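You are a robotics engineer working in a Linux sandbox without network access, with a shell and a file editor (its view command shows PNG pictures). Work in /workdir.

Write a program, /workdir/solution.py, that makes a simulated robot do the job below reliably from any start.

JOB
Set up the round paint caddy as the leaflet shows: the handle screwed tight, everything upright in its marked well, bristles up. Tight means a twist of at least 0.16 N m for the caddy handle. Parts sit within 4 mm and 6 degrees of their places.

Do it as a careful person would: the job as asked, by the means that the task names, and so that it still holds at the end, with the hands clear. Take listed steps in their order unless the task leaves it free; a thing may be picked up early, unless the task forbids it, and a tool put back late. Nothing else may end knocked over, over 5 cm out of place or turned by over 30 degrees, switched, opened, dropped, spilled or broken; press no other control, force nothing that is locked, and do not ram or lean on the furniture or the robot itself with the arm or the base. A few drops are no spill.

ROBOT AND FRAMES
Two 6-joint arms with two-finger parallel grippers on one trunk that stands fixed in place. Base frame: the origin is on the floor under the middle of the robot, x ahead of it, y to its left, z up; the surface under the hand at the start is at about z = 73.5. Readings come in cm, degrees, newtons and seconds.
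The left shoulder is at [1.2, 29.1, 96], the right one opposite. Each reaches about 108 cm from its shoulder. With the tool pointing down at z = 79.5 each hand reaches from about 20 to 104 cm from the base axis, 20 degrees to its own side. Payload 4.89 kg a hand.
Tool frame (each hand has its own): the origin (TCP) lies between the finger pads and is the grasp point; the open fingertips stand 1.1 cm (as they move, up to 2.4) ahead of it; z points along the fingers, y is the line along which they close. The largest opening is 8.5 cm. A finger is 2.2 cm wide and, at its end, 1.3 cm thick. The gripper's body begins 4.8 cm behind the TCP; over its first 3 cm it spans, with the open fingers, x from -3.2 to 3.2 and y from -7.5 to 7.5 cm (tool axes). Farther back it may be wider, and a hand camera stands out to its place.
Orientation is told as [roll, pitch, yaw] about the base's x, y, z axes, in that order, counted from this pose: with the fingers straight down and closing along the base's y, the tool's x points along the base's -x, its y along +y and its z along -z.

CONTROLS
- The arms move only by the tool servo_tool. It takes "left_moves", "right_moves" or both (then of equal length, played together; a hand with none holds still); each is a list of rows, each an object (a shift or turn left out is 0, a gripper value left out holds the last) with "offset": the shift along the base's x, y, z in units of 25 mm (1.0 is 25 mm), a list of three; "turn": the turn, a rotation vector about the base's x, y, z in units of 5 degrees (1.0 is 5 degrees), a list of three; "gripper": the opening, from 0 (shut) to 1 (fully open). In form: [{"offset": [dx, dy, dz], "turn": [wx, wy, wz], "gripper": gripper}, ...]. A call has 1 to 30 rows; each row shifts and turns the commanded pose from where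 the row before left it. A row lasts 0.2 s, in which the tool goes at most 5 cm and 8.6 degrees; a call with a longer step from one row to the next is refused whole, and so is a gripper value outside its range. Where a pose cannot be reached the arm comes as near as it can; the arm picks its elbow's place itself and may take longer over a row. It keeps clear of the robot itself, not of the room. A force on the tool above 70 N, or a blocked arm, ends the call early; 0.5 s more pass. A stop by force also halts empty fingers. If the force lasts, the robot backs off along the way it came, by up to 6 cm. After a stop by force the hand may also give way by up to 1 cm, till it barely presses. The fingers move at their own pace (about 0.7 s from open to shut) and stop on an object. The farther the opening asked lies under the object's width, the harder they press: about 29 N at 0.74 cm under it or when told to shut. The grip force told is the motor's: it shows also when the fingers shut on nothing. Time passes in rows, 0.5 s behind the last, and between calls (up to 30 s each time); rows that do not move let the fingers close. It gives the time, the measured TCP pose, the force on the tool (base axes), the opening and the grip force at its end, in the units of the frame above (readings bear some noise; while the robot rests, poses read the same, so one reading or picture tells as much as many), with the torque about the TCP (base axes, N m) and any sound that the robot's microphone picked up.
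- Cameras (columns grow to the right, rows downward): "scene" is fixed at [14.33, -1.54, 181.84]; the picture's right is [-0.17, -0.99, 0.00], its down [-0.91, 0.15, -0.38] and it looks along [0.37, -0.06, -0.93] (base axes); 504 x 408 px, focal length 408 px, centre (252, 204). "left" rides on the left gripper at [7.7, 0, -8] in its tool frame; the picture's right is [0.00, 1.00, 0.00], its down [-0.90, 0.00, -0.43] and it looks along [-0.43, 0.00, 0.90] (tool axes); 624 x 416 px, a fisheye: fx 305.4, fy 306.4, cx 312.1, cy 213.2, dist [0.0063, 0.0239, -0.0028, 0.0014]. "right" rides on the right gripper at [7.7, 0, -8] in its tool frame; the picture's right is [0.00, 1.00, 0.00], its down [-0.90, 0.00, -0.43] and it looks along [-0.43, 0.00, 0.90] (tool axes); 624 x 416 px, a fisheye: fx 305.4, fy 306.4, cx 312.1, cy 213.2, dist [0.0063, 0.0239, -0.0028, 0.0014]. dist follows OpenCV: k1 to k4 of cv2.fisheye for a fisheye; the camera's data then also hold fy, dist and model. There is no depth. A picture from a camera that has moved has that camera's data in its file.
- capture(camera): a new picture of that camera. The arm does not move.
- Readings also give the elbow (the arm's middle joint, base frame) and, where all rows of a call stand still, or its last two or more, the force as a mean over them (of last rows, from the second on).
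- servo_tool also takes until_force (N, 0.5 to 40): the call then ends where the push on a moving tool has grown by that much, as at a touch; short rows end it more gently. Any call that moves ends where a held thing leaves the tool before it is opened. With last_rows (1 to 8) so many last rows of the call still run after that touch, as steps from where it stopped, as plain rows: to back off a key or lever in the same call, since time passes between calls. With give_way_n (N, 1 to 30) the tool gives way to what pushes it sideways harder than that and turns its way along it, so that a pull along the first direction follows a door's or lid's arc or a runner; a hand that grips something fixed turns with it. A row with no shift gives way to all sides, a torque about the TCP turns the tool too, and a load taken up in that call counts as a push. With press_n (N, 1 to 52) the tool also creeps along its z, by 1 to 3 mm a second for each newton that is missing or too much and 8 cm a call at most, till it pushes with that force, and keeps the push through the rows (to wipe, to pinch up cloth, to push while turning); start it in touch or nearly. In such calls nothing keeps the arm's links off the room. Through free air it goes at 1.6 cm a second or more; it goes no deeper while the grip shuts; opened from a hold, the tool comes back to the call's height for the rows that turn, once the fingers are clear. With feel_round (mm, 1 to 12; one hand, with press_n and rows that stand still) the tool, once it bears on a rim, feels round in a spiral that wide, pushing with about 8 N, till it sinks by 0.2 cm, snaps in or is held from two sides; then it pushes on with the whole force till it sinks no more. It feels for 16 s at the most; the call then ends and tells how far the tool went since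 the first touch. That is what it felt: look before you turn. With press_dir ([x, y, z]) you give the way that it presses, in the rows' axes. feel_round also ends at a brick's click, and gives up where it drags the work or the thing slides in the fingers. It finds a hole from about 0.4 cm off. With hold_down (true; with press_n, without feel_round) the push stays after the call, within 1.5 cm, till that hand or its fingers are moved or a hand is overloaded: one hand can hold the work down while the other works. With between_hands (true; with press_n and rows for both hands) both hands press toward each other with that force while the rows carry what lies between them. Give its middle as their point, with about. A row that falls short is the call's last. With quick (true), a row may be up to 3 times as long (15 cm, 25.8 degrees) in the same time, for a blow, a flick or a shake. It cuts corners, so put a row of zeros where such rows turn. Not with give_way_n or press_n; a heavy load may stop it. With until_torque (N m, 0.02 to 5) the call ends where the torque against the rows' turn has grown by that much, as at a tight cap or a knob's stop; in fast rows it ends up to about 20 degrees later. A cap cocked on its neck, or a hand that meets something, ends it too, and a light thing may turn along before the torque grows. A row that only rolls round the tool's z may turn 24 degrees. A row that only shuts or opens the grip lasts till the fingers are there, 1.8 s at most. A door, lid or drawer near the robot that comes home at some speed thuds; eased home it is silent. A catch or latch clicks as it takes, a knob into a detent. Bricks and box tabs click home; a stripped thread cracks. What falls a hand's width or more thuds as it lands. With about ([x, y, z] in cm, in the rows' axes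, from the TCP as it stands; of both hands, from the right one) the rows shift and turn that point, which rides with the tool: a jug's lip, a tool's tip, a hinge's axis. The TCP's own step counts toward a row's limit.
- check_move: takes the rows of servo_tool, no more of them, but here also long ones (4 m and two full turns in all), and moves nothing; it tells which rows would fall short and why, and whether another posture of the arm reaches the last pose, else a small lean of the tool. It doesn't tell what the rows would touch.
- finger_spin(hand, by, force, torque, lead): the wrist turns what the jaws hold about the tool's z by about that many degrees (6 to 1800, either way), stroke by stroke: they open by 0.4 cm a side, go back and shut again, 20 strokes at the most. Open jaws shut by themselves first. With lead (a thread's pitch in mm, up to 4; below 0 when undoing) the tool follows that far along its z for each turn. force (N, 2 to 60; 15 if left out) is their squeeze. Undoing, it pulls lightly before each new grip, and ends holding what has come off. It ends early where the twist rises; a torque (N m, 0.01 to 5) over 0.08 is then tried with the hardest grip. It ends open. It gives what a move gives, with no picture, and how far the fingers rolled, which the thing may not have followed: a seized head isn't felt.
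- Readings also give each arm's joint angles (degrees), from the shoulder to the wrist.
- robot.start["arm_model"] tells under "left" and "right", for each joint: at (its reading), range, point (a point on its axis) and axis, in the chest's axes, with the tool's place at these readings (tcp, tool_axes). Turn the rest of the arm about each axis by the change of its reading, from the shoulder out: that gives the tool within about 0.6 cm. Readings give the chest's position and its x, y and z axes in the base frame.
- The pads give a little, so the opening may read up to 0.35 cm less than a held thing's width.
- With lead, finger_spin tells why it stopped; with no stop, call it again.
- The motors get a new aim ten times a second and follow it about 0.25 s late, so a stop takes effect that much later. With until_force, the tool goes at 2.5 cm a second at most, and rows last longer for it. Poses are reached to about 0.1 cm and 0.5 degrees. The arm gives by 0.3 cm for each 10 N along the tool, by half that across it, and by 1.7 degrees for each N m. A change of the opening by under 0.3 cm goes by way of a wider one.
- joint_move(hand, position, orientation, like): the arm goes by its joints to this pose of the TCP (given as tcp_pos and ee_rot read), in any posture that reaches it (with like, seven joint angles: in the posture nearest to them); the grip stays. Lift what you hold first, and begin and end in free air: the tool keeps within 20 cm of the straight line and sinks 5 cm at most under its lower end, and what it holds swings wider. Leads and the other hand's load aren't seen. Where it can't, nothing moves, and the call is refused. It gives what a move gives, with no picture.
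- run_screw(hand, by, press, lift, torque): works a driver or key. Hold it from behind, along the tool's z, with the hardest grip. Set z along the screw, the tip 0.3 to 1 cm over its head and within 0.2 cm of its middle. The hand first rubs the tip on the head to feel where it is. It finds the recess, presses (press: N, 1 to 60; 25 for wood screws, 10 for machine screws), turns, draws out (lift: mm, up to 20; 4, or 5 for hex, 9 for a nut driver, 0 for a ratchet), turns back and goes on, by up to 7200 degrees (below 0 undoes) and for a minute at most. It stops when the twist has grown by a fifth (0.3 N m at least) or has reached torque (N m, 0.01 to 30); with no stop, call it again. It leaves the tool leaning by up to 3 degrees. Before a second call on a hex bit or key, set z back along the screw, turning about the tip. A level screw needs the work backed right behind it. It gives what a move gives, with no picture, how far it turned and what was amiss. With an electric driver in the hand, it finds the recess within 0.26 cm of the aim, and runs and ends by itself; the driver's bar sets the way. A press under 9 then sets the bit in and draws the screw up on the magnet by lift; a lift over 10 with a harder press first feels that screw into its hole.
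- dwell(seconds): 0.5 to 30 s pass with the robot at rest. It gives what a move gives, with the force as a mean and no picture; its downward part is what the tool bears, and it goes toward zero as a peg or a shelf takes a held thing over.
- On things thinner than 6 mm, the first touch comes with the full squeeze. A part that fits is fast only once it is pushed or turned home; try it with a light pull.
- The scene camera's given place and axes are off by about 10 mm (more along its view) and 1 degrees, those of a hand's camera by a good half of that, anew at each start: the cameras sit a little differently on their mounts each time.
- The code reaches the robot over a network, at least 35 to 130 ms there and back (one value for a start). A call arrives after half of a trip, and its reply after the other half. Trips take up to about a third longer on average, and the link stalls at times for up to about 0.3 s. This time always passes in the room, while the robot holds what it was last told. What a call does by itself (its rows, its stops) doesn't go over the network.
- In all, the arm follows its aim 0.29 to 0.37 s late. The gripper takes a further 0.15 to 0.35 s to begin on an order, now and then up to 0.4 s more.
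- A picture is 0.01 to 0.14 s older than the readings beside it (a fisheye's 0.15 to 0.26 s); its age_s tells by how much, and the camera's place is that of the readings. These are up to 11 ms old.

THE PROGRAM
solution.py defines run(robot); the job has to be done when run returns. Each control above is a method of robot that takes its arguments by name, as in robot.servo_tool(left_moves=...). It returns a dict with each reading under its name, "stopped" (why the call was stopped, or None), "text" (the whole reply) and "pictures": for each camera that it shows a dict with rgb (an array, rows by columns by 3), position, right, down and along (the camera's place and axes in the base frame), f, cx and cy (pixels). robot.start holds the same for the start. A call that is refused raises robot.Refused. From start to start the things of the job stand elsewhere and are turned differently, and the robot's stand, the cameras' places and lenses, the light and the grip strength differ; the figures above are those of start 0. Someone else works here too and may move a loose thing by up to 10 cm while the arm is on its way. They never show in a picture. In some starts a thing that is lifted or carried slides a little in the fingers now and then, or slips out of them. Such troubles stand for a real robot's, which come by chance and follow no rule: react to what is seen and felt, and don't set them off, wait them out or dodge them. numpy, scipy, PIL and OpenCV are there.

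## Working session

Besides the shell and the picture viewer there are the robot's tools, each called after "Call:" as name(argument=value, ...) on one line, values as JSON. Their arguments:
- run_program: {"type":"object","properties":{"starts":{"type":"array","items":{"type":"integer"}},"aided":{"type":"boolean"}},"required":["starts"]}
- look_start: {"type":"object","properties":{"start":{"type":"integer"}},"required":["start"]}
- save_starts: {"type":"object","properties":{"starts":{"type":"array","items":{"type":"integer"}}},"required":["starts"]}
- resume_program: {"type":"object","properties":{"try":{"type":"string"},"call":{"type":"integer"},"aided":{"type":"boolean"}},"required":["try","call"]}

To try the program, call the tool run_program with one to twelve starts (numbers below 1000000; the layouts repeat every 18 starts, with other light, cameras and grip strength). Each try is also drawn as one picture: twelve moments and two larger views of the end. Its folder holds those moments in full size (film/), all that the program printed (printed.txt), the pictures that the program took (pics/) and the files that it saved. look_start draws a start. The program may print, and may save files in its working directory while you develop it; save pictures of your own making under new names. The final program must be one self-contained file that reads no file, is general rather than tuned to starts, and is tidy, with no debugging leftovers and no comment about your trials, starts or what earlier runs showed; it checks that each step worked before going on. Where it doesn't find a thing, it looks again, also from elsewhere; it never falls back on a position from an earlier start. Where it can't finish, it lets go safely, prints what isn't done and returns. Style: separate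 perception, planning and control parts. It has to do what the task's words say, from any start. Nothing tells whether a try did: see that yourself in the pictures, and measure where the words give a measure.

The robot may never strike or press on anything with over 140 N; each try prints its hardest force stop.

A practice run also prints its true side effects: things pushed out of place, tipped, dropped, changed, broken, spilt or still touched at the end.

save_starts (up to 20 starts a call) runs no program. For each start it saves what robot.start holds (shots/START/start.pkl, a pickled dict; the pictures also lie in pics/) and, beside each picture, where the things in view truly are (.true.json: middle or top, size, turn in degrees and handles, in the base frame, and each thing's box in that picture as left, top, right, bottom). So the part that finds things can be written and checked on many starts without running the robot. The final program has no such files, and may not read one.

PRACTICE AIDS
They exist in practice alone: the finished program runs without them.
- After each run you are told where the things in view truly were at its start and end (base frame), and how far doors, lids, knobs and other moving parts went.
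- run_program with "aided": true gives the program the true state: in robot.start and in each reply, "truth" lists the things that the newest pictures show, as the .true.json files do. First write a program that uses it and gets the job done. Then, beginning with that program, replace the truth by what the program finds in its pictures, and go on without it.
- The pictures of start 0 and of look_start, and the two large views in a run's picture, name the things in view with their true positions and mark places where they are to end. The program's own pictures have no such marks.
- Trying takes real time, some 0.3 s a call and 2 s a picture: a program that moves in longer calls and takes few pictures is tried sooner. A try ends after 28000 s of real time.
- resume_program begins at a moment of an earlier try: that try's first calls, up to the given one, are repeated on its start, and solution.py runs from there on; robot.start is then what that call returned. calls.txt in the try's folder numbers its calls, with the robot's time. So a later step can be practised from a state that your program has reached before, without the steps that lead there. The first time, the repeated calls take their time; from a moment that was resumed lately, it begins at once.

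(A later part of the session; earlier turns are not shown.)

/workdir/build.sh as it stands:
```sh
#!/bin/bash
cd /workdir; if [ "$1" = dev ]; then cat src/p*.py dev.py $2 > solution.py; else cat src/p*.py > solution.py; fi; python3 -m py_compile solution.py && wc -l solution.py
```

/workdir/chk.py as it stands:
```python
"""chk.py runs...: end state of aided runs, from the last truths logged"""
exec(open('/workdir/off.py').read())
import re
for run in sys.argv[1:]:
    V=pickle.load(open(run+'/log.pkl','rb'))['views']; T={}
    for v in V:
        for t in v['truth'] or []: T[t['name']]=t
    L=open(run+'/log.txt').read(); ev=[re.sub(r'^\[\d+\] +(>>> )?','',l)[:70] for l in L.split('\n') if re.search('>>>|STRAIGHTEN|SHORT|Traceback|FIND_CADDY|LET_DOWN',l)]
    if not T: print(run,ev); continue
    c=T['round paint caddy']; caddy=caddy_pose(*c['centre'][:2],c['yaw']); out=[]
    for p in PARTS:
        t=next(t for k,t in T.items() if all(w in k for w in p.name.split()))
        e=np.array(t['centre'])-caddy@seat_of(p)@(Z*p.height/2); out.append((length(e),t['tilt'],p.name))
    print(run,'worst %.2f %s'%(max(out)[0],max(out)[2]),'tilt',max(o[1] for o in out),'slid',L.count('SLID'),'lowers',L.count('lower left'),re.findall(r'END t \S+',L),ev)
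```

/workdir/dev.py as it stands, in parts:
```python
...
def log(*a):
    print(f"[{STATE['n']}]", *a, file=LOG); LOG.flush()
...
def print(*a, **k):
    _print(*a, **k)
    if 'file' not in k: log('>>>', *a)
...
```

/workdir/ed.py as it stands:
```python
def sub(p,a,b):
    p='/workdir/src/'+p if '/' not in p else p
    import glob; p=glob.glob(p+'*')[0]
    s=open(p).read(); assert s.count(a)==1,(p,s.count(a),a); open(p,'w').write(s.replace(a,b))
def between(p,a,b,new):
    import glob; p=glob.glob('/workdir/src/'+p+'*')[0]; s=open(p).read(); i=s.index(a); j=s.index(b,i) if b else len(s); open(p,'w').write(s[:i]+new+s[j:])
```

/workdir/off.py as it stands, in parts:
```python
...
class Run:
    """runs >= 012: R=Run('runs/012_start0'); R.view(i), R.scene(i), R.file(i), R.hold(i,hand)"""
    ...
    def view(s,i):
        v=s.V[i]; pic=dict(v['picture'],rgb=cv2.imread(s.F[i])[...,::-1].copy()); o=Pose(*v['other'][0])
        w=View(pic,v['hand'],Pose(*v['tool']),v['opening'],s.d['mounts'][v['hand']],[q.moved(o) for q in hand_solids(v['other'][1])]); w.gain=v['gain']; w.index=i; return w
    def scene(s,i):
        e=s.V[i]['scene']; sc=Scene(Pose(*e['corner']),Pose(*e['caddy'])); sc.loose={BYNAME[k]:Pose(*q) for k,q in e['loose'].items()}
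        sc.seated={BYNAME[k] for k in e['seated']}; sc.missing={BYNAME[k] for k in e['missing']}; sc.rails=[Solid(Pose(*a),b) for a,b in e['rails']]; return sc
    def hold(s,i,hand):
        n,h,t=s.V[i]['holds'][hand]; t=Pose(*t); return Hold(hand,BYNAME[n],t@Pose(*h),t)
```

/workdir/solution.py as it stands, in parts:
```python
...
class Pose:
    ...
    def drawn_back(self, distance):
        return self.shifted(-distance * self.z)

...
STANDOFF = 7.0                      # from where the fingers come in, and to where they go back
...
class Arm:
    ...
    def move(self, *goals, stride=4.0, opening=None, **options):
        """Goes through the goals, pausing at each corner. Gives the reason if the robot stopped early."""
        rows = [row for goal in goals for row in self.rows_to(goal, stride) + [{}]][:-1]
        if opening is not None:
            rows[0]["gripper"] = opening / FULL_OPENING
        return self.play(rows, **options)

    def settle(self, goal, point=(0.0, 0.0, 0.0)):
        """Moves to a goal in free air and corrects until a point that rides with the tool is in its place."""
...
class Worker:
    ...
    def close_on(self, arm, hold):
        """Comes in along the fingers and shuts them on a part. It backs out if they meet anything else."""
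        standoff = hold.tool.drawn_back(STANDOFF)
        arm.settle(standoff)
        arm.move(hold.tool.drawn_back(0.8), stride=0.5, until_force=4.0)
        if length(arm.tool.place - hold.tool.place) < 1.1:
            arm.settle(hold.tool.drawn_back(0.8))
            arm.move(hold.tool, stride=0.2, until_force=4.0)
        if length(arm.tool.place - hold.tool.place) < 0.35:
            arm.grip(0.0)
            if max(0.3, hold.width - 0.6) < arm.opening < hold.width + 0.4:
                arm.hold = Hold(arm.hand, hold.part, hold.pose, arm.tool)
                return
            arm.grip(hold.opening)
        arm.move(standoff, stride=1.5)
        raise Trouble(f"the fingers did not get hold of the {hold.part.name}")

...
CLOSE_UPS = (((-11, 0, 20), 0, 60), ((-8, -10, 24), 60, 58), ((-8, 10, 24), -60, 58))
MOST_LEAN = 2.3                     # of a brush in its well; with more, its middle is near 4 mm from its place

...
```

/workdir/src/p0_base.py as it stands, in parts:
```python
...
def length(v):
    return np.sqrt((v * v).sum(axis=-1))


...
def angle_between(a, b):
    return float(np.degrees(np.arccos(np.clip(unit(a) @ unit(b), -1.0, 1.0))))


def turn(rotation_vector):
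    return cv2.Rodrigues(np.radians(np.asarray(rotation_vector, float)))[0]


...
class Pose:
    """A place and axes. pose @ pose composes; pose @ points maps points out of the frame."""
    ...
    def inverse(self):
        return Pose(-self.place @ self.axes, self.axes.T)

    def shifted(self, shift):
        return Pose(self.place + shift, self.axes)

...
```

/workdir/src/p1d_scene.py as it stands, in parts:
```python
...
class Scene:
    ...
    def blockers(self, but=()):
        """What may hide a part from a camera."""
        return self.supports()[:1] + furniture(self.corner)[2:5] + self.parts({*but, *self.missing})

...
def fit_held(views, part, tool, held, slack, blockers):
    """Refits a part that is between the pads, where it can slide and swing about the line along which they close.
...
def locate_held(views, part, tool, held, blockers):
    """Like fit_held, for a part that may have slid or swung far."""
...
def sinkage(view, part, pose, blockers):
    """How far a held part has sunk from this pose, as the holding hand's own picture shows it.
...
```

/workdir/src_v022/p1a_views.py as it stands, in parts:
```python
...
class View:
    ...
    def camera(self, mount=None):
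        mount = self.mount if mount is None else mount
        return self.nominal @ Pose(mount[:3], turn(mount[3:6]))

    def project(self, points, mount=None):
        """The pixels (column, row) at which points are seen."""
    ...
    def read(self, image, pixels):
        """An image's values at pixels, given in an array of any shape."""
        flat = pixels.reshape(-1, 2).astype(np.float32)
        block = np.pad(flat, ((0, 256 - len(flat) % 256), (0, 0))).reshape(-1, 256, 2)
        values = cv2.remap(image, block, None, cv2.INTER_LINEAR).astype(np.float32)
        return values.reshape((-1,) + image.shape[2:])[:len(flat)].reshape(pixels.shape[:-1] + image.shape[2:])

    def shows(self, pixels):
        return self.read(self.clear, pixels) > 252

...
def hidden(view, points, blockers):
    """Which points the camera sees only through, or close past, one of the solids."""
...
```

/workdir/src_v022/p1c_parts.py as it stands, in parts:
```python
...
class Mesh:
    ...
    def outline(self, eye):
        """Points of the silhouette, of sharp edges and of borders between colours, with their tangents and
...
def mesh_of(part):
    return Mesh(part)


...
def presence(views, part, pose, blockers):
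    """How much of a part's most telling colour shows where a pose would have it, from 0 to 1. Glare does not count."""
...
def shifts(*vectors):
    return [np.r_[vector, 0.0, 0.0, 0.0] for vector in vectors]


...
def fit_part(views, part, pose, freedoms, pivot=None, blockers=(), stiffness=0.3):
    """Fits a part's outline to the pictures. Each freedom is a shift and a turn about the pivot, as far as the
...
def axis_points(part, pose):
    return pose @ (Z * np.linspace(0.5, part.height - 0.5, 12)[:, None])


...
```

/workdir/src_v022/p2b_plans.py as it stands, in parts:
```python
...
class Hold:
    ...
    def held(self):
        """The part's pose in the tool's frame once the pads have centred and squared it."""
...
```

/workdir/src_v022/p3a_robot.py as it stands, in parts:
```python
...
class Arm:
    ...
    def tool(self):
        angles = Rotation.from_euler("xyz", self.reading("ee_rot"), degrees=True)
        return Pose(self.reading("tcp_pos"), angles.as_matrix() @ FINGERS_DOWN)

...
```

```bash
cd /workdir; python3 chk.py runs/024_*; grep -B26 -A1 "cannot be brought" runs/024_start200/log.txt | cut -c1-200;  grep -B3 -A4 "did not get hold" runs/024_start200/log.txt runs/024_start207/log.txt -h | cut -c1-200; grep -B5 -A1 "cannot be passed" runs/024_start204/log.txt | cut -c1-200; grep -h -B2 -A4 "no longer" runs/024_start20[24]/log.txt | cut -c1-200
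```

```text
runs/024_start200 worst 0.21 mixing beaker tilt 0 slid 3 lowers 13 ['END t 1108.6'] ['Trying again: the mixing beaker cannot be brought over its place.', 'Trying again: the fingers did not get hold of the pearl metallic.', 'STRAIGHTEN', 'The caddy is set up.']
runs/024_start201 worst 0.15 gold metallic tilt 0 slid 2 lowers 15 ['END t 970.0'] ['STRAIGHTEN', 'The caddy is set up.']
runs/024_start202 worst 0.14 base coat jar tilt 0 slid 0 lowers 12 ['END t 981.4'] ['Trying again: the mixing beaker is no longer where it was.', 'The caddy is set up.']
runs/024_start203 worst 0.32 fine brush tilt 2 slid 0 lowers 13 ['END t 945.4'] ['The caddy is set up.']
runs/024_start204 worst 0.13 silver glitter tilt 0 slid 6 lowers 13 ['END t 1057.9'] ['Trying again: the mixing beaker is no longer where it was.', 'Trying again: the fine brush cannot be passed to the other hand.', 'The caddy is set up.']
runs/024_start205 worst 0.16 fine brush tilt 0 slid 0 lowers 12 ['END t 989.4'] ['STRAIGHTEN', 'The caddy is set up.']
runs/024_start207 worst 0.19 flake pot tilt 0 slid 0 lowers 13 ['END t 1182.8'] ['Trying again: the fingers did not get hold of the narrow brush.', 'STRAIGHTEN', 'STRAIGHTEN', 'The caddy is set up.']
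[23]  caddy v0,1,2,3,4,5,6 [71.99 -0.32] -86.87 share 0.99
[42]  caddy v0,1,2,3,4,5,6,7,8,9,10,11,12 [72.   -0.29] -86.88 share 1.00
[42]  find_missing v0,1,2,3,4,5,6,7,8,9,10,11,12 missing [] {}
[42]  recheck v0,1,2,3,4,5,6,7,8,9,10,11,12 missing []
[42] PLAN caddy handle  right lean 0 cost 0.5  t 59.8 cpu 22 mem 325 18:42
[45]  recheck v13 missing [] [ 65.52 -41.11  79.1 ] moved [0.02 0.01 0.  ] q 0.63 TRUE [65.5, -41.1, 79.1] tilt 0 yaw 89.0
[55]  grip r [ 65.55 -40.95  83.94] [  0.2   0.  -15. ] F[0.2 0.5 0.1] o3.48 width 3.52 err [ 0.01  0.16 -0.04]
[58] SCREW_IN
[65]   stop servo_tool stopped in row 11 (right hand): the force on the tool changed by as mu [] r [71.92 -0.27 89.64] [-0.3 -0.2 18.2] F[-0.5 -0.7  1.4] o3.48 
[65]  lower left 1.30 err [-0.03 -0.04  1.3 ] r [71.92 -0.27 89.64] [-0.3 -0.2 18.2] F[-0.5 -0.7  1.4] o3.48
[74]   stop servo_tool stopped in row 18 (right hand): the force on the tool changed by as mu [] r [72.03 -0.27 88.85] [ 0.4  0.  18.2] F[-0.4 -0.4 -0.5] o3.43 
[75]   stop servo_tool stopped in row 2 (right hand): the force on the tool changed by as muc [] r [72.03 -0.27 88.85] [ 0.3 -0.1 18.1] F[1.4 0.4 0.1] o3.43 
[75]  lower left 0.51 err [0.04 0.03 0.51] r [72.03 -0.27 88.85] [ 0.3 -0.1 18.1] F[1.4 0.4 0.1] o3.43
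[78]   stop finger_spin None [] r [72.04 -0.27 88.52] [  -0.2   -0.4 -131.5] F[0.3 0.8 0.4] o5.14 {'fingers rolled': 1050.0}
[79]   stop finger_spin the twist at the wrist rose to the torque asked for [] r [72.01 -0.25 88.4 ] [ 0.1  0.5 12.8] F[0.8 0.3 0.3] o5.12 {'fingers rolled': 390.0}
[80] PLAN mixing beaker  left lean 0 cost 0.6  t 242.3 cpu 24 mem 325 18:44
[84]  recheck v18 missing [] [66.57 34.93 76.3 ] moved [0.03 0.   0.  ] q 0.88 TRUE [66.6, 35.0, 76.3] tilt 0 yaw 132.0
[89]  grip l [66.47 34.86 79.19] [ 0.  -0.4 15.2] F[-0.4  0.1  2.6] o4.95 width 4.94 err [ 0.12 -0.04  0.01]
[96]   SLID
[96]   sinkage v20 -0.6579880195521213 sh 0.43 pr 0.52 [78.62 -6.97 83.61] TRUE [78.7, -7.0, 84.3] tilt 0 yaw 106.0
[96] SHOW_LOAD
[102]   held v22,21 LOCATE foot [-0.19  0.    5.09] d [-0.12  0.   -0.6 ] swing 0.3 share 0.71 mid [64.23 19.76 90.75] [64.35 19.76 91.35] TRUE [64.3, 19.8, 91.4] tilt 0 yaw 105.0
[103] >>> Trying again: the mixing beaker cannot be brought over its place.
[103] PUT_AWAY
[261]  seat silver glitter v55 (array([ 0.  , -0.02,  0.  ]), 'lean 0.0') sh 0.80 pr 0.98 [67.15  7.79 80.5 ] TRUE [67.2, 7.8, 80.5] tilt 0 yaw -121.0
[261] PLAN pearl metallic  left lean 0 cost 0.5  t 573.9 cpu 40 mem 325 18:48
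[264]  recheck v56 missing [] [62.82 27.2  78.6 ] moved [-0.04 -0.03  0.  ] q 0.86 TRUE [62.9, 27.3, 78.6] tilt 0 yaw -119.0
[267] >>> Trying again: the fingers did not get hold of the pearl metallic.
[279]  seat pearl metallic v57,58,59,60 None sh 0.31 pr 0.09 [68.02 -8.79 79.8 ] TRUE [62.9, 27.3, 78.6] tilt 0 yaw -119.0
[279]  recheck v57,58,59,60 missing []
[279]  find_missing v57,58,59,60 missing [] {}
[279] PLAN pearl metallic  left lean 0 cost 0.6  t 604.1 cpu 43 mem 325 18:49
--
[388] PASS_OVER
[394]   held v73,72 LOCATE foot [7.46 0.   2.22] d [1.56 0.   0.44] swing -0.9 share 0.45 mid [ 70.42 -21.27  87.96] [ 70.67 -22.46  86.94] TRUE [70.4, -21.2, 88.0] tilt 55 yaw 118.0
[400]   stop servo_tool stopped in row 5 (left hand): the force on the tool changed by as much [] l [ 70.64 -18.35  89.87] [-34.5 -45.2 -45.3] F[ 0.  -0.3  0.2] o1.75 
[401] >>> Trying again: the fingers did not get hold of the narrow brush.
[401] PUT_AWAY
[402] SET_DOWN
[407]   stop servo_tool stopped in row 23 (right hand): the force on the tool changed by as mu [] r [70.33 19.89 75.99] [ -0.2   1.2 -90.1] F[-0.5  0.   0.8] o1.59 
[411]  recheck v75 missing [] [70.38 17.4  73.92] moved [ 0.07 -1.55  0.  ] q 0.90 TRUE [70.3, 17.4, 73.9] tilt 90 yaw 0.0
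[431] PLAN fine brush  right lean 90 cost 5.7  t 869.1 cpu 59 mem 327 18:52
[435]  recheck v95 missing [] [ 81.54 -22.83  75.1 ] moved [-0.07 -0.01  0.  ] q 0.89 TRUE [81.5, -22.7, 75.1] tilt 90 yaw -3.0
[440]  grip r [ 80.74 -20.39  76.78] [ 32.    0.  -92.5] F[-0.7 -0.6 -0.5] o0.77 width 0.80 err [ 0.    0.12 -0.01]
[443] PASS_OVER
[450]   held v98,97 LOCATE foot [5.78 0.   3.81] d [-0.22  0.    1.89] swing -35.7 share 0.53 mid [ 55.55 -22.32  87.87] [ 58.64 -21.54  88.77] TRUE [55.6, -22.4, 87.8] tilt 55 yaw -117.0
[451] >>> Trying again: the fine brush cannot be passed to the other hand.
[451] PUT_AWAY
[64] PLAN mixing beaker  right lean 0 cost 0.6  t 222.6 cpu 21 mem 320 18:44
[67]  recheck v17 missing ['mixing beaker'] [68.7  16.08 76.3 ] moved [0. 0. 0.] q 0.00 TRUE [66.6, 10.1, 76.3] tilt 0 yaw 99.0
[67] >>> Trying again: the mixing beaker is no longer where it was.
[80]  seat mixing beaker v18,19,20,21 None sh 0.00 pr 0.00 [ 88.36 -15.78  77.5 ] TRUE [66.6, 10.1, 76.3] tilt 0 yaw 99.0
[80]  recheck v18,19,20,21 missing ['mixing beaker']
[80]  find_missing v18,19,20,21 missing [] {'mixing beaker': ([66.5, 10.1, 76.3], np.float64(1.0))}
[80] PLAN mixing beaker  right lean 0 cost 0.6  t 252.1 cpu 24 mem 320 18:45
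--
[63] PLAN mixing beaker  left lean 0 cost 0.6  t 223.4 cpu 22 mem 327 18:44
[67]  recheck v17 missing ['mixing beaker'] [59.07 43.56 76.3 ] moved [0. 0. 0.] q 0.00 TRUE [64.6, 50.9, 76.3] tilt 0 yaw 1.0
[67] >>> Trying again: the mixing beaker is no longer where it was.
[79]  seat mixing beaker v18,19,20,21 None sh 0.47 pr 0.00 [67.2  -2.65 77.5 ] TRUE [64.6, 50.9, 76.3] tilt 0 yaw 1.0
[79]  recheck v18,19,20,21 missing ['mixing beaker']
[79]  find_missing v18,19,20,21 missing [] {'mixing beaker': ([64.6, 50.9, 76.3], np.float64(1.0))}
[79] PLAN mixing beaker  left lean 0 cost 0.6  t 250.4 cpu 25 mem 327 18:45
```

```bash
cd /workdir && export OMP_NUM_THREADS=1 OPENBLAS_NUM_THREADS=1; cat > /tmp/b.py <<'EOF'
exec(open('/workdir/off.py').read())
ims=[]
for run,a,b in (('024_start207',73,72),('024_start204',98,97)):
    R=Run('runs/'+run); V=[R.view(a),R.view(b)]; sc=R.scene(a); h=R.hold(a,V[0].hand); part=h.part; tool=V[0].tool; bl=sc.blockers()
    h0=fit_held(V,part,tool,h.held,(0.5,0.5,4.),bl); h1=locate_held(V,part,tool,h.held,bl)
    for k in (h0,h1): print(k[0].place-h.held.place,k[1],[(round(fit_part([v],part,tool@k[0],shifts(0.001*X),blockers=bl)[1],2),round(presence([v],part,tool@k[0],bl),2)) for v in V])
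    for v in V:
        im=cv2.resize(v.rgb,None,fx=2,fy=2,interpolation=cv2.INTER_CUBIC); c=None
        for k,col in ((h0,(0,255,0)),(h1,(255,0,0))):
            P=tool@k[0]; pts=mesh_of(part).outline(P.inverse()@v.camera().place)[0]; px=v.project(P@pts); seen=v.shows(px)&~hidden(v,P@pts,[*bl,*v.other_hand])
            for p in px[seen]: cv2.circle(im,(int(2*p[0]+.5),int(2*p[1]+.5)),1,col,-1)
            if c is None: c=(2*np.median(px,axis=0)).astype(int)
        im=np.pad(im,((300,300),(300,300),(0,0))); ims.append(im[c[1]+50:c[1]+550,c[0]+130:c[0]+470])
cv2.imwrite('v/a.png',np.hstack(ims)[...,::-1])
EOF
python3 /tmp/b.py
```

```text
[0.05 0.   0.11] 0.41025641025641024 [(0.34, np.float32(0.98)), (0.46, np.float32(0.93))]
[1.56 0.   0.44] 0.45161290322580644 [(0.31, np.float32(0.77)), (0.52, np.float32(0.82))]
[-0.05  0.    1.18] 0.4397163120567376 [(0.63, np.float32(0.86)), (0.31, np.float32(0.71))]
[-0.22  0.    1.89] 0.5319148936170213 [(0.63, np.float32(0.75)), (0.4, np.float32(0.02))]
```

View /workdir/v/a.png

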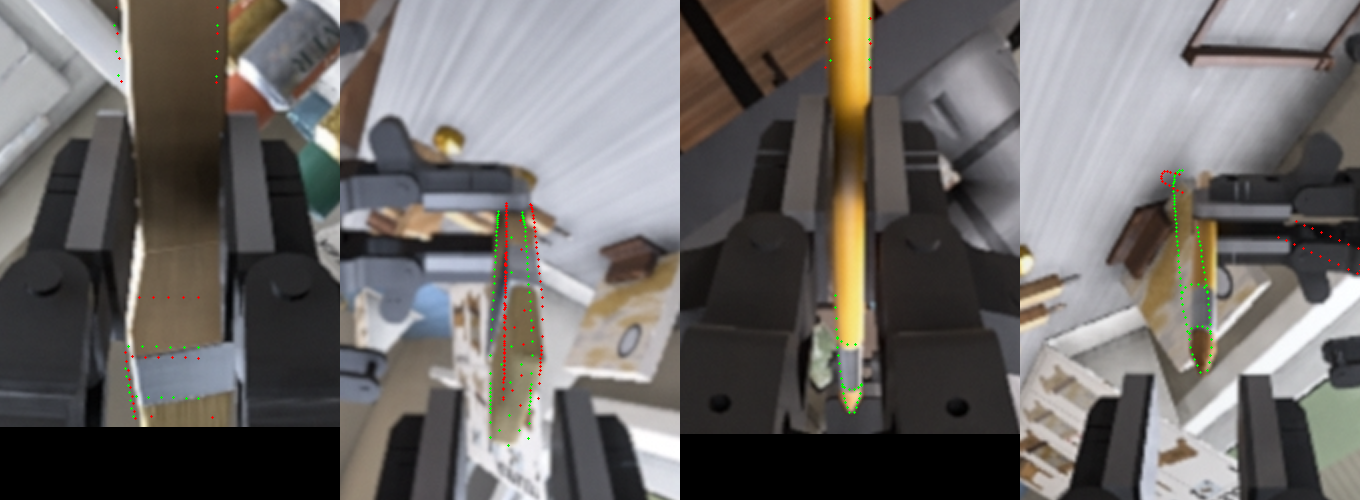

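```bash
cd /workdir && export OMP_NUM_THREADS=1 OPENBLAS_NUM_THREADS=1; cat > /tmp/e.py <<'EOF'
from ed import *
between('p1d','def locate_held(','def sinkage(','''def locate_held(views, part, tool, held, blockers):
    """Like fit_held, for a part that may have slid or swung far. Of fits that are about as good, the one that has
    moved least counts."""
    def merit(fit):
        moved = length(axis_points(part, fit[0]) - axis_points(part, held)).max()
        return fit[1] * presence(views, part, tool @ fit[0], blockers) - 0.03 * min(moved, 2.5)

    fits = [fit_held(views, part, tool, held, slack, blockers) for slack in ((0.12, 0.12, 1.0), (0.5, 0.5, 4.0))]
    best, pivot = max(fits, key=merit), held @ (-Z * (held.place @ held.z))
    for swing, sunk in product(sorted(np.arange(-72.0, 73.0, 12.0), key=abs), (0.0, 2.5)):
        if best[1] < 0.6 or not swing:
            guess = Pose(pivot - sunk * tool.axes[2] * (1.0, 0.0, 1.0), turn(Y * swing)) @ held.shifted(-pivot)
            rough, _ = fit_held(views, part, tool, guess, (0.9, 1.6, 7.0), blockers)
            best = max(best, fit_held(views, part, tool, rough, (0.25, 0.25, 2.0), blockers), key=merit)
    return best


''')
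EOF
python3 /tmp/e.py; cat > th.py <<'EOF'
"""th.py runs: locate_held on logged cases"""
exec(open('/workdir/off.py').read())
import re
from multiprocessing import Pool
def f(run):
    R=Run(run); out=[]; cv2.setNumThreads(1)
    for l in open(run+'/log.txt'):
        m=re.search(r'held v(\d+),(\d+) LOCATE.*share (\S+) mid \[(.*?)\] \[(.*?)\] TRUE \[(.*?)\] tilt (\d+)',l)
        if not m: continue
        a,b=int(m[1]),int(m[2]); V=[R.view(a),R.view(b)]; sc=R.scene(a); h=R.hold(a,V[0].hand); T=np.array(eval(m[6]))
        held,share=locate_held(V,h.part,V[0].tool,h.held,sc.blockers()); P=V[0].tool@held
        out.append((length(P@(Z*h.part.height/2)-T),length(np.array(m[5].split(),float)-T),length(np.array(m[4].split(),float)-T),share,angle_between(P.z,Z)-int(m[7]),run[5:],a,h.part.name))
    return out
O=sum(Pool(2).map(f,sys.argv[1:]),[]); E=np.array([o[:3] for o in O]); print(len(O),'median new/old/prior',np.median(E,axis=0),'p90',np.percentile(E,90,axis=0))
for o in sorted(O,reverse=True):
    if max(o[:2])>0.28 or o[3]<0.47: print('%.2f %.2f %.2f sh %.2f dtilt %.1f %s %d %s'%o)
EOF
time python3 th.py runs/02[234]_*
```

```text
124 median new/old/prior [0.09 0.1  0.11] p90 [0.17 0.19 0.22]
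0.33 0.03 0.06 sh 0.55 dtilt -5.9 023_start184 79 narrow brush
0.21 3.08 3.46 sh 0.84 dtilt 1.9 023_start196 62 wide brush
0.15 3.30 0.12 sh 0.61 dtilt 0.4 024_start204 98 fine brush
0.13 1.67 0.08 sh 0.41 dtilt -0.5 024_start207 73 narrow brush
0.11 0.30 0.08 sh 0.77 dtilt 0.4 024_start200 90 narrow brush
0.10 0.32 0.06 sh 0.68 dtilt 0.0 023_start194 71 wide brush
0.09 0.50 0.13 sh 0.56 dtilt 0.3 024_start201 67 wide brush
real	1m24.837s
user	2m38.063s
sys	0m4.693s
```

```bash
cd /workdir && export OMP_NUM_THREADS=1 OPENBLAS_NUM_THREADS=1; sed -n '260,269p' runs/024_start200/calls.txt; grep -A12 "^\[279\] PLAN" runs/024_start200/log.txt | cut -c1-200 | head -5; sed -i 's/- 0.03 \* min(moved, 2.5)/- 0.05 * min(moved, 2.0)/' src/p1d_scene.py; python3 th.py runs/02[234]_*; grep -h -A9 "STRAIGHTEN" runs/024_start207/log.txt | cut -c1-200 | grep -v -E "seat (mix|flake|base|gold|silver|pearl)"; grep -h -E "seat (fine|narrow|wide)" runs/024_start207/log.txt runs/024_start203/log.txt | cut -c1-200
```

```text
260 573.9 s dwell
261 574.0 s capture
262 579.1 s servo_tool
263 580.1 s dwell
264 580.2 s capture
265 581.2 s servo_tool
266 584.6 s servo_tool
267 586.5 s servo_tool
268 588.8 s servo_tool
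269 589.8 s dwell
[279] PLAN pearl metallic  left lean 0 cost 0.6  t 604.1 cpu 43 mem 325 18:49
[282]  recheck v61 missing [] [62.83 27.2  78.6 ] moved [0.02 0.02 0.  ] q 0.71 TRUE [62.9, 27.3, 78.6] tilt 0 yaw -119.0
[291]  grip l [62.75 27.21 80.74] [ -0.2   0.2 -30. ] F[-0.2 -0.1  0.2] o3.48 width 3.36 err [ 0.07 -0.03  0.06]
[301]   stop servo_tool stopped in row 15 (left hand): the force on the tool changed by as muc [] l [67.92 -8.88 84.56] [-0.1  0.4  4.7] F[ 0.1  1.7 -1.1] o3.48 
[302]  lower left 0.00 err [-0.03  0.01 -0.  ] l [67.9  -8.86 81.94] [0.1 0.4 4.7] F[ 0.4  0.2 -0.4] o3.48
124 median new/old/prior [0.09 0.1  0.11] p90 [0.17 0.19 0.22]
0.33 0.03 0.06 sh 0.55 dtilt -5.9 023_start184 79 narrow brush
0.21 3.08 3.46 sh 0.84 dtilt 1.9 023_start196 62 wide brush
0.15 3.30 0.12 sh 0.61 dtilt 0.4 024_start204 98 fine brush
0.13 1.67 0.08 sh 0.41 dtilt -0.5 024_start207 73 narrow brush
0.11 0.30 0.08 sh 0.77 dtilt 0.4 024_start200 90 narrow brush
0.10 0.32 0.06 sh 0.68 dtilt 0.0 023_start194 71 wide brush
0.09 0.50 0.13 sh 0.56 dtilt 0.3 024_start201 67 wide brush
[557] STRAIGHTEN
[566]  grip l [85.29  7.53 87.53] [-0.8 -2.3 -3. ] F[0.9 0.9 0.4] o0.76 width 0.80 err [ 0.04 -0.04  0.06]
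--
[585] STRAIGHTEN
[596]  grip l [85.36  7.28 87.6 ] [ 1.  -2.5 -3.4] F[-1.   0.5 -0.4] o0.77 width 0.80 err [-0.02 -0.02 -0.01]
[370]  seat wide brush v69 (array([ 0.05, -0.05,  0.  ]), 'lean 0.0') sh 0.49 pr 0.97 [76.72  5.82 83.1 ] TRUE [76.8, 5.7, 83.1] tilt 0 yaw -139.0
[461]  seat narrow brush v84 None sh 0.30 pr 0.96 [81.76  7.99 83.1 ] TRUE [81.8, 7.9, 83.1] tilt 0 yaw -173.0
[473]  seat narrow brush v85,86,87,88 (array([-0.04, -0.01, -0.04]), 'lean 0.7') sh 0.53 pr 0.96 [81.76  7.99 83.1 ] TRUE [81.8, 7.9, 83.1] tilt 0 yaw -173.0
[529]  seat fine brush v98 None sh 0.70 pr 0.00 [85.83  7.58 83.1 ] TRUE [85.5, 7.6, 83.1] tilt 2 yaw 124.0
[541]  seat fine brush v99,100,101,102 (array([0.14, 0.01, 0.33]), 'lean 2.8') sh 0.71 pr 0.86 [85.83  7.58 83.1 ] TRUE [85.5, 7.6, 83.1] tilt 2 yaw 124.0
[557]  seat wide brush v103,104,105,106,107 (array([ 0.01,  0.04, -0.05]), 'lean 0.3') sh 0.65 pr 0.95 [76.75  5.79 83.1 ] TRUE [76.8, 5.7, 83.1] tilt 0 yaw -139.0
[557]  seat narrow brush v103,104,105,106,107 (array([ 0.04, -0.17,  0.33]), 'lean 0.9') sh 0.61 pr 0.92 [81.78  8.   83.1 ] TRUE [81.8, 7.9, 83.1] tilt 0 yaw -173.0
[557]  seat fine brush v103,104,105,106,107 (array([ 0.04, -0.21,  0.29]), 'lean 2.6') sh 0.71 pr 0.93 [85.83  7.58 83.1 ] TRUE [85.5, 7.6, 83.1] tilt 2 yaw 124.0
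[585]  seat wide brush v108,109,110,111,112 (array([ 0.02,  0.08, -0.06]), 'lean 0.4') sh 0.62 pr 0.92 [76.75  5.79 83.1 ] TRUE [76.8, 5.7, 83.1] tilt 0 yaw -139.0
[585]  seat narrow brush v108,109,110,111,112 (array([0.09, 0.09, 0.07]), 'lean 0.6') sh 0.55 pr 0.95 [81.78  8.   83.1 ] TRUE [81.8, 7.9, 83.1] tilt 0 yaw -173.0
[585]  seat fine brush v108,109,110,111,112 (array([ 0.09, -0.14,  0.28]), 'lean 2.6') sh 0.72 pr 0.94 [85.83  7.58 83.1 ] TRUE [85.5, 7.4, 83.1] tilt 3 yaw 129.0
[615]  seat wide brush v113,114,115,116,117 (array([ 0.05,  0.05, -0.06]), 'lean 0.3') sh 0.66 pr 0.95 [76.75  5.79 83.1 ] TRUE [76.8, 5.7, 83.1] tilt 0 yaw -139.0
[615]  seat narrow brush v113,114,115,116,117 (array([ 0.08, -0.06,  0.35]), 'lean 0.3') sh 0.59 pr 0.92 [81.78  8.   83.1 ] TRUE [81.8, 7.9, 83.1] tilt 0 yaw -173.0
[615]  seat fine brush v113,114,115,116,117 (array([-0.02, -0.1 ,  0.03]), 'lean 0.7') sh 0.70 pr 0.97 [85.83  7.58 83.1 ] TRUE [85.8, 7.6, 83.1] tilt 0 yaw 129.0
[356]  seat wide brush v66 (array([ 0.02, -0.01,  0.  ]), 'lean 0.0') sh 0.49 pr 1.00 [75.37  5.39 83.1 ] TRUE [75.3, 5.3, 83.1] tilt 0 yaw -47.0
[402]  seat narrow brush v75 (array([ 0.07, -0.19,  0.  ]), 'lean 0.0') sh 0.54 pr 0.96 [77.77  0.45 83.1 ] TRUE [77.8, 0.4, 83.1] tilt 0 yaw -81.0
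[449]  seat fine brush v84 (array([ 0.14, -0.26,  0.  ]), 'lean 0.0') sh 0.58 pr 1.00 [77.61 -3.62 83.1 ] TRUE [77.6, -3.9, 83.1] tilt 2 yaw -118.0
[465]  seat wide brush v85,86,87,88,89 (array([-0.08, -0.01, -0.1 ]), 'lean 0.4') sh 0.71 pr 0.99 [75.49  5.39 83.1 ] TRUE [75.3, 5.3, 83.1] tilt 0 yaw -47.0
[465]  seat narrow brush v85,86,87,88,89 (array([-0.02,  0.01, -0.05]), 'lean 0.4') sh 0.77 pr 0.99 [77.88  0.44 83.1 ] TRUE [77.8, 0.4, 83.1] tilt 0 yaw -81.0
[465]  seat fine brush v85,86,87,88,89 (array([-0.06,  0.08,  0.08]), 'lean 2.2') sh 0.72 pr 0.91 [77.61 -3.62 83.1 ] TRUE [77.6, -3.9, 83.1] tilt 2 yaw -118.0
```

```bash
cd /workdir && cat > /tmp/e.py <<'EOF'
from ed import *
sub('p3b','''        standoff = hold.tool.drawn_back(STANDOFF)
        arm.settle(standoff)
        arm.move(hold.tool.drawn_back(0.8), stride=0.5, until_force=4.0)
        if length(arm.tool.place - hold.tool.place) < 1.1:
            arm.settle(hold.tool.drawn_back(0.8))
''','''        standoff, near = hold.tool.drawn_back(STANDOFF), hold.tool.drawn_back(0.8)
        arm.settle(standoff)
        if not arm.move(near, stride=0.5, until_force=4.0) or length(arm.tool.place - near.place) < 0.3:
            arm.settle(near)
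''')
sub('p4','MOST_LEAN = 2.3 ','MOST_LEAN = 2.0 ')
sub('p4',"# of a brush in its well; with more, its middle is near 4 mm from its place","# of a brush in its well; with 3, its middle would be 4 mm from its place")
EOF
python3 /tmp/e.py; ./build.sh; awk 'length>120{print FILENAME":"FNR": "length}' src/*.py; python3 -m pyflakes solution.py 2>&1 | head; python3 - <<'EOF'
import re,ast
s=open('/workdir/solution.py').read(); t=ast.parse(s)
names=[n.name for n in ast.walk(t) if isinstance(n,(ast.FunctionDef,ast.ClassDef))]+[x.id for n in t.body if isinstance(n,ast.Assign) for tg in n.targets for x in ast.walk(tg) if isinstance(x,ast.Name)]+[a.name for n in t.body if isinstance(n,(ast.Import,ast.ImportFrom)) for a in n.names]
print([n for n in names if len(re.findall(r'\b'+n+r'\b',s))<2])
EOF
./build.sh dev
```

```text
2339 solution.py
src/p1c_parts.py:312: 121
src/p1c_parts.py:317: 124
python3.13: No module named pyflakes
['__matmul__', 'numpy']
2414 solution.py
```

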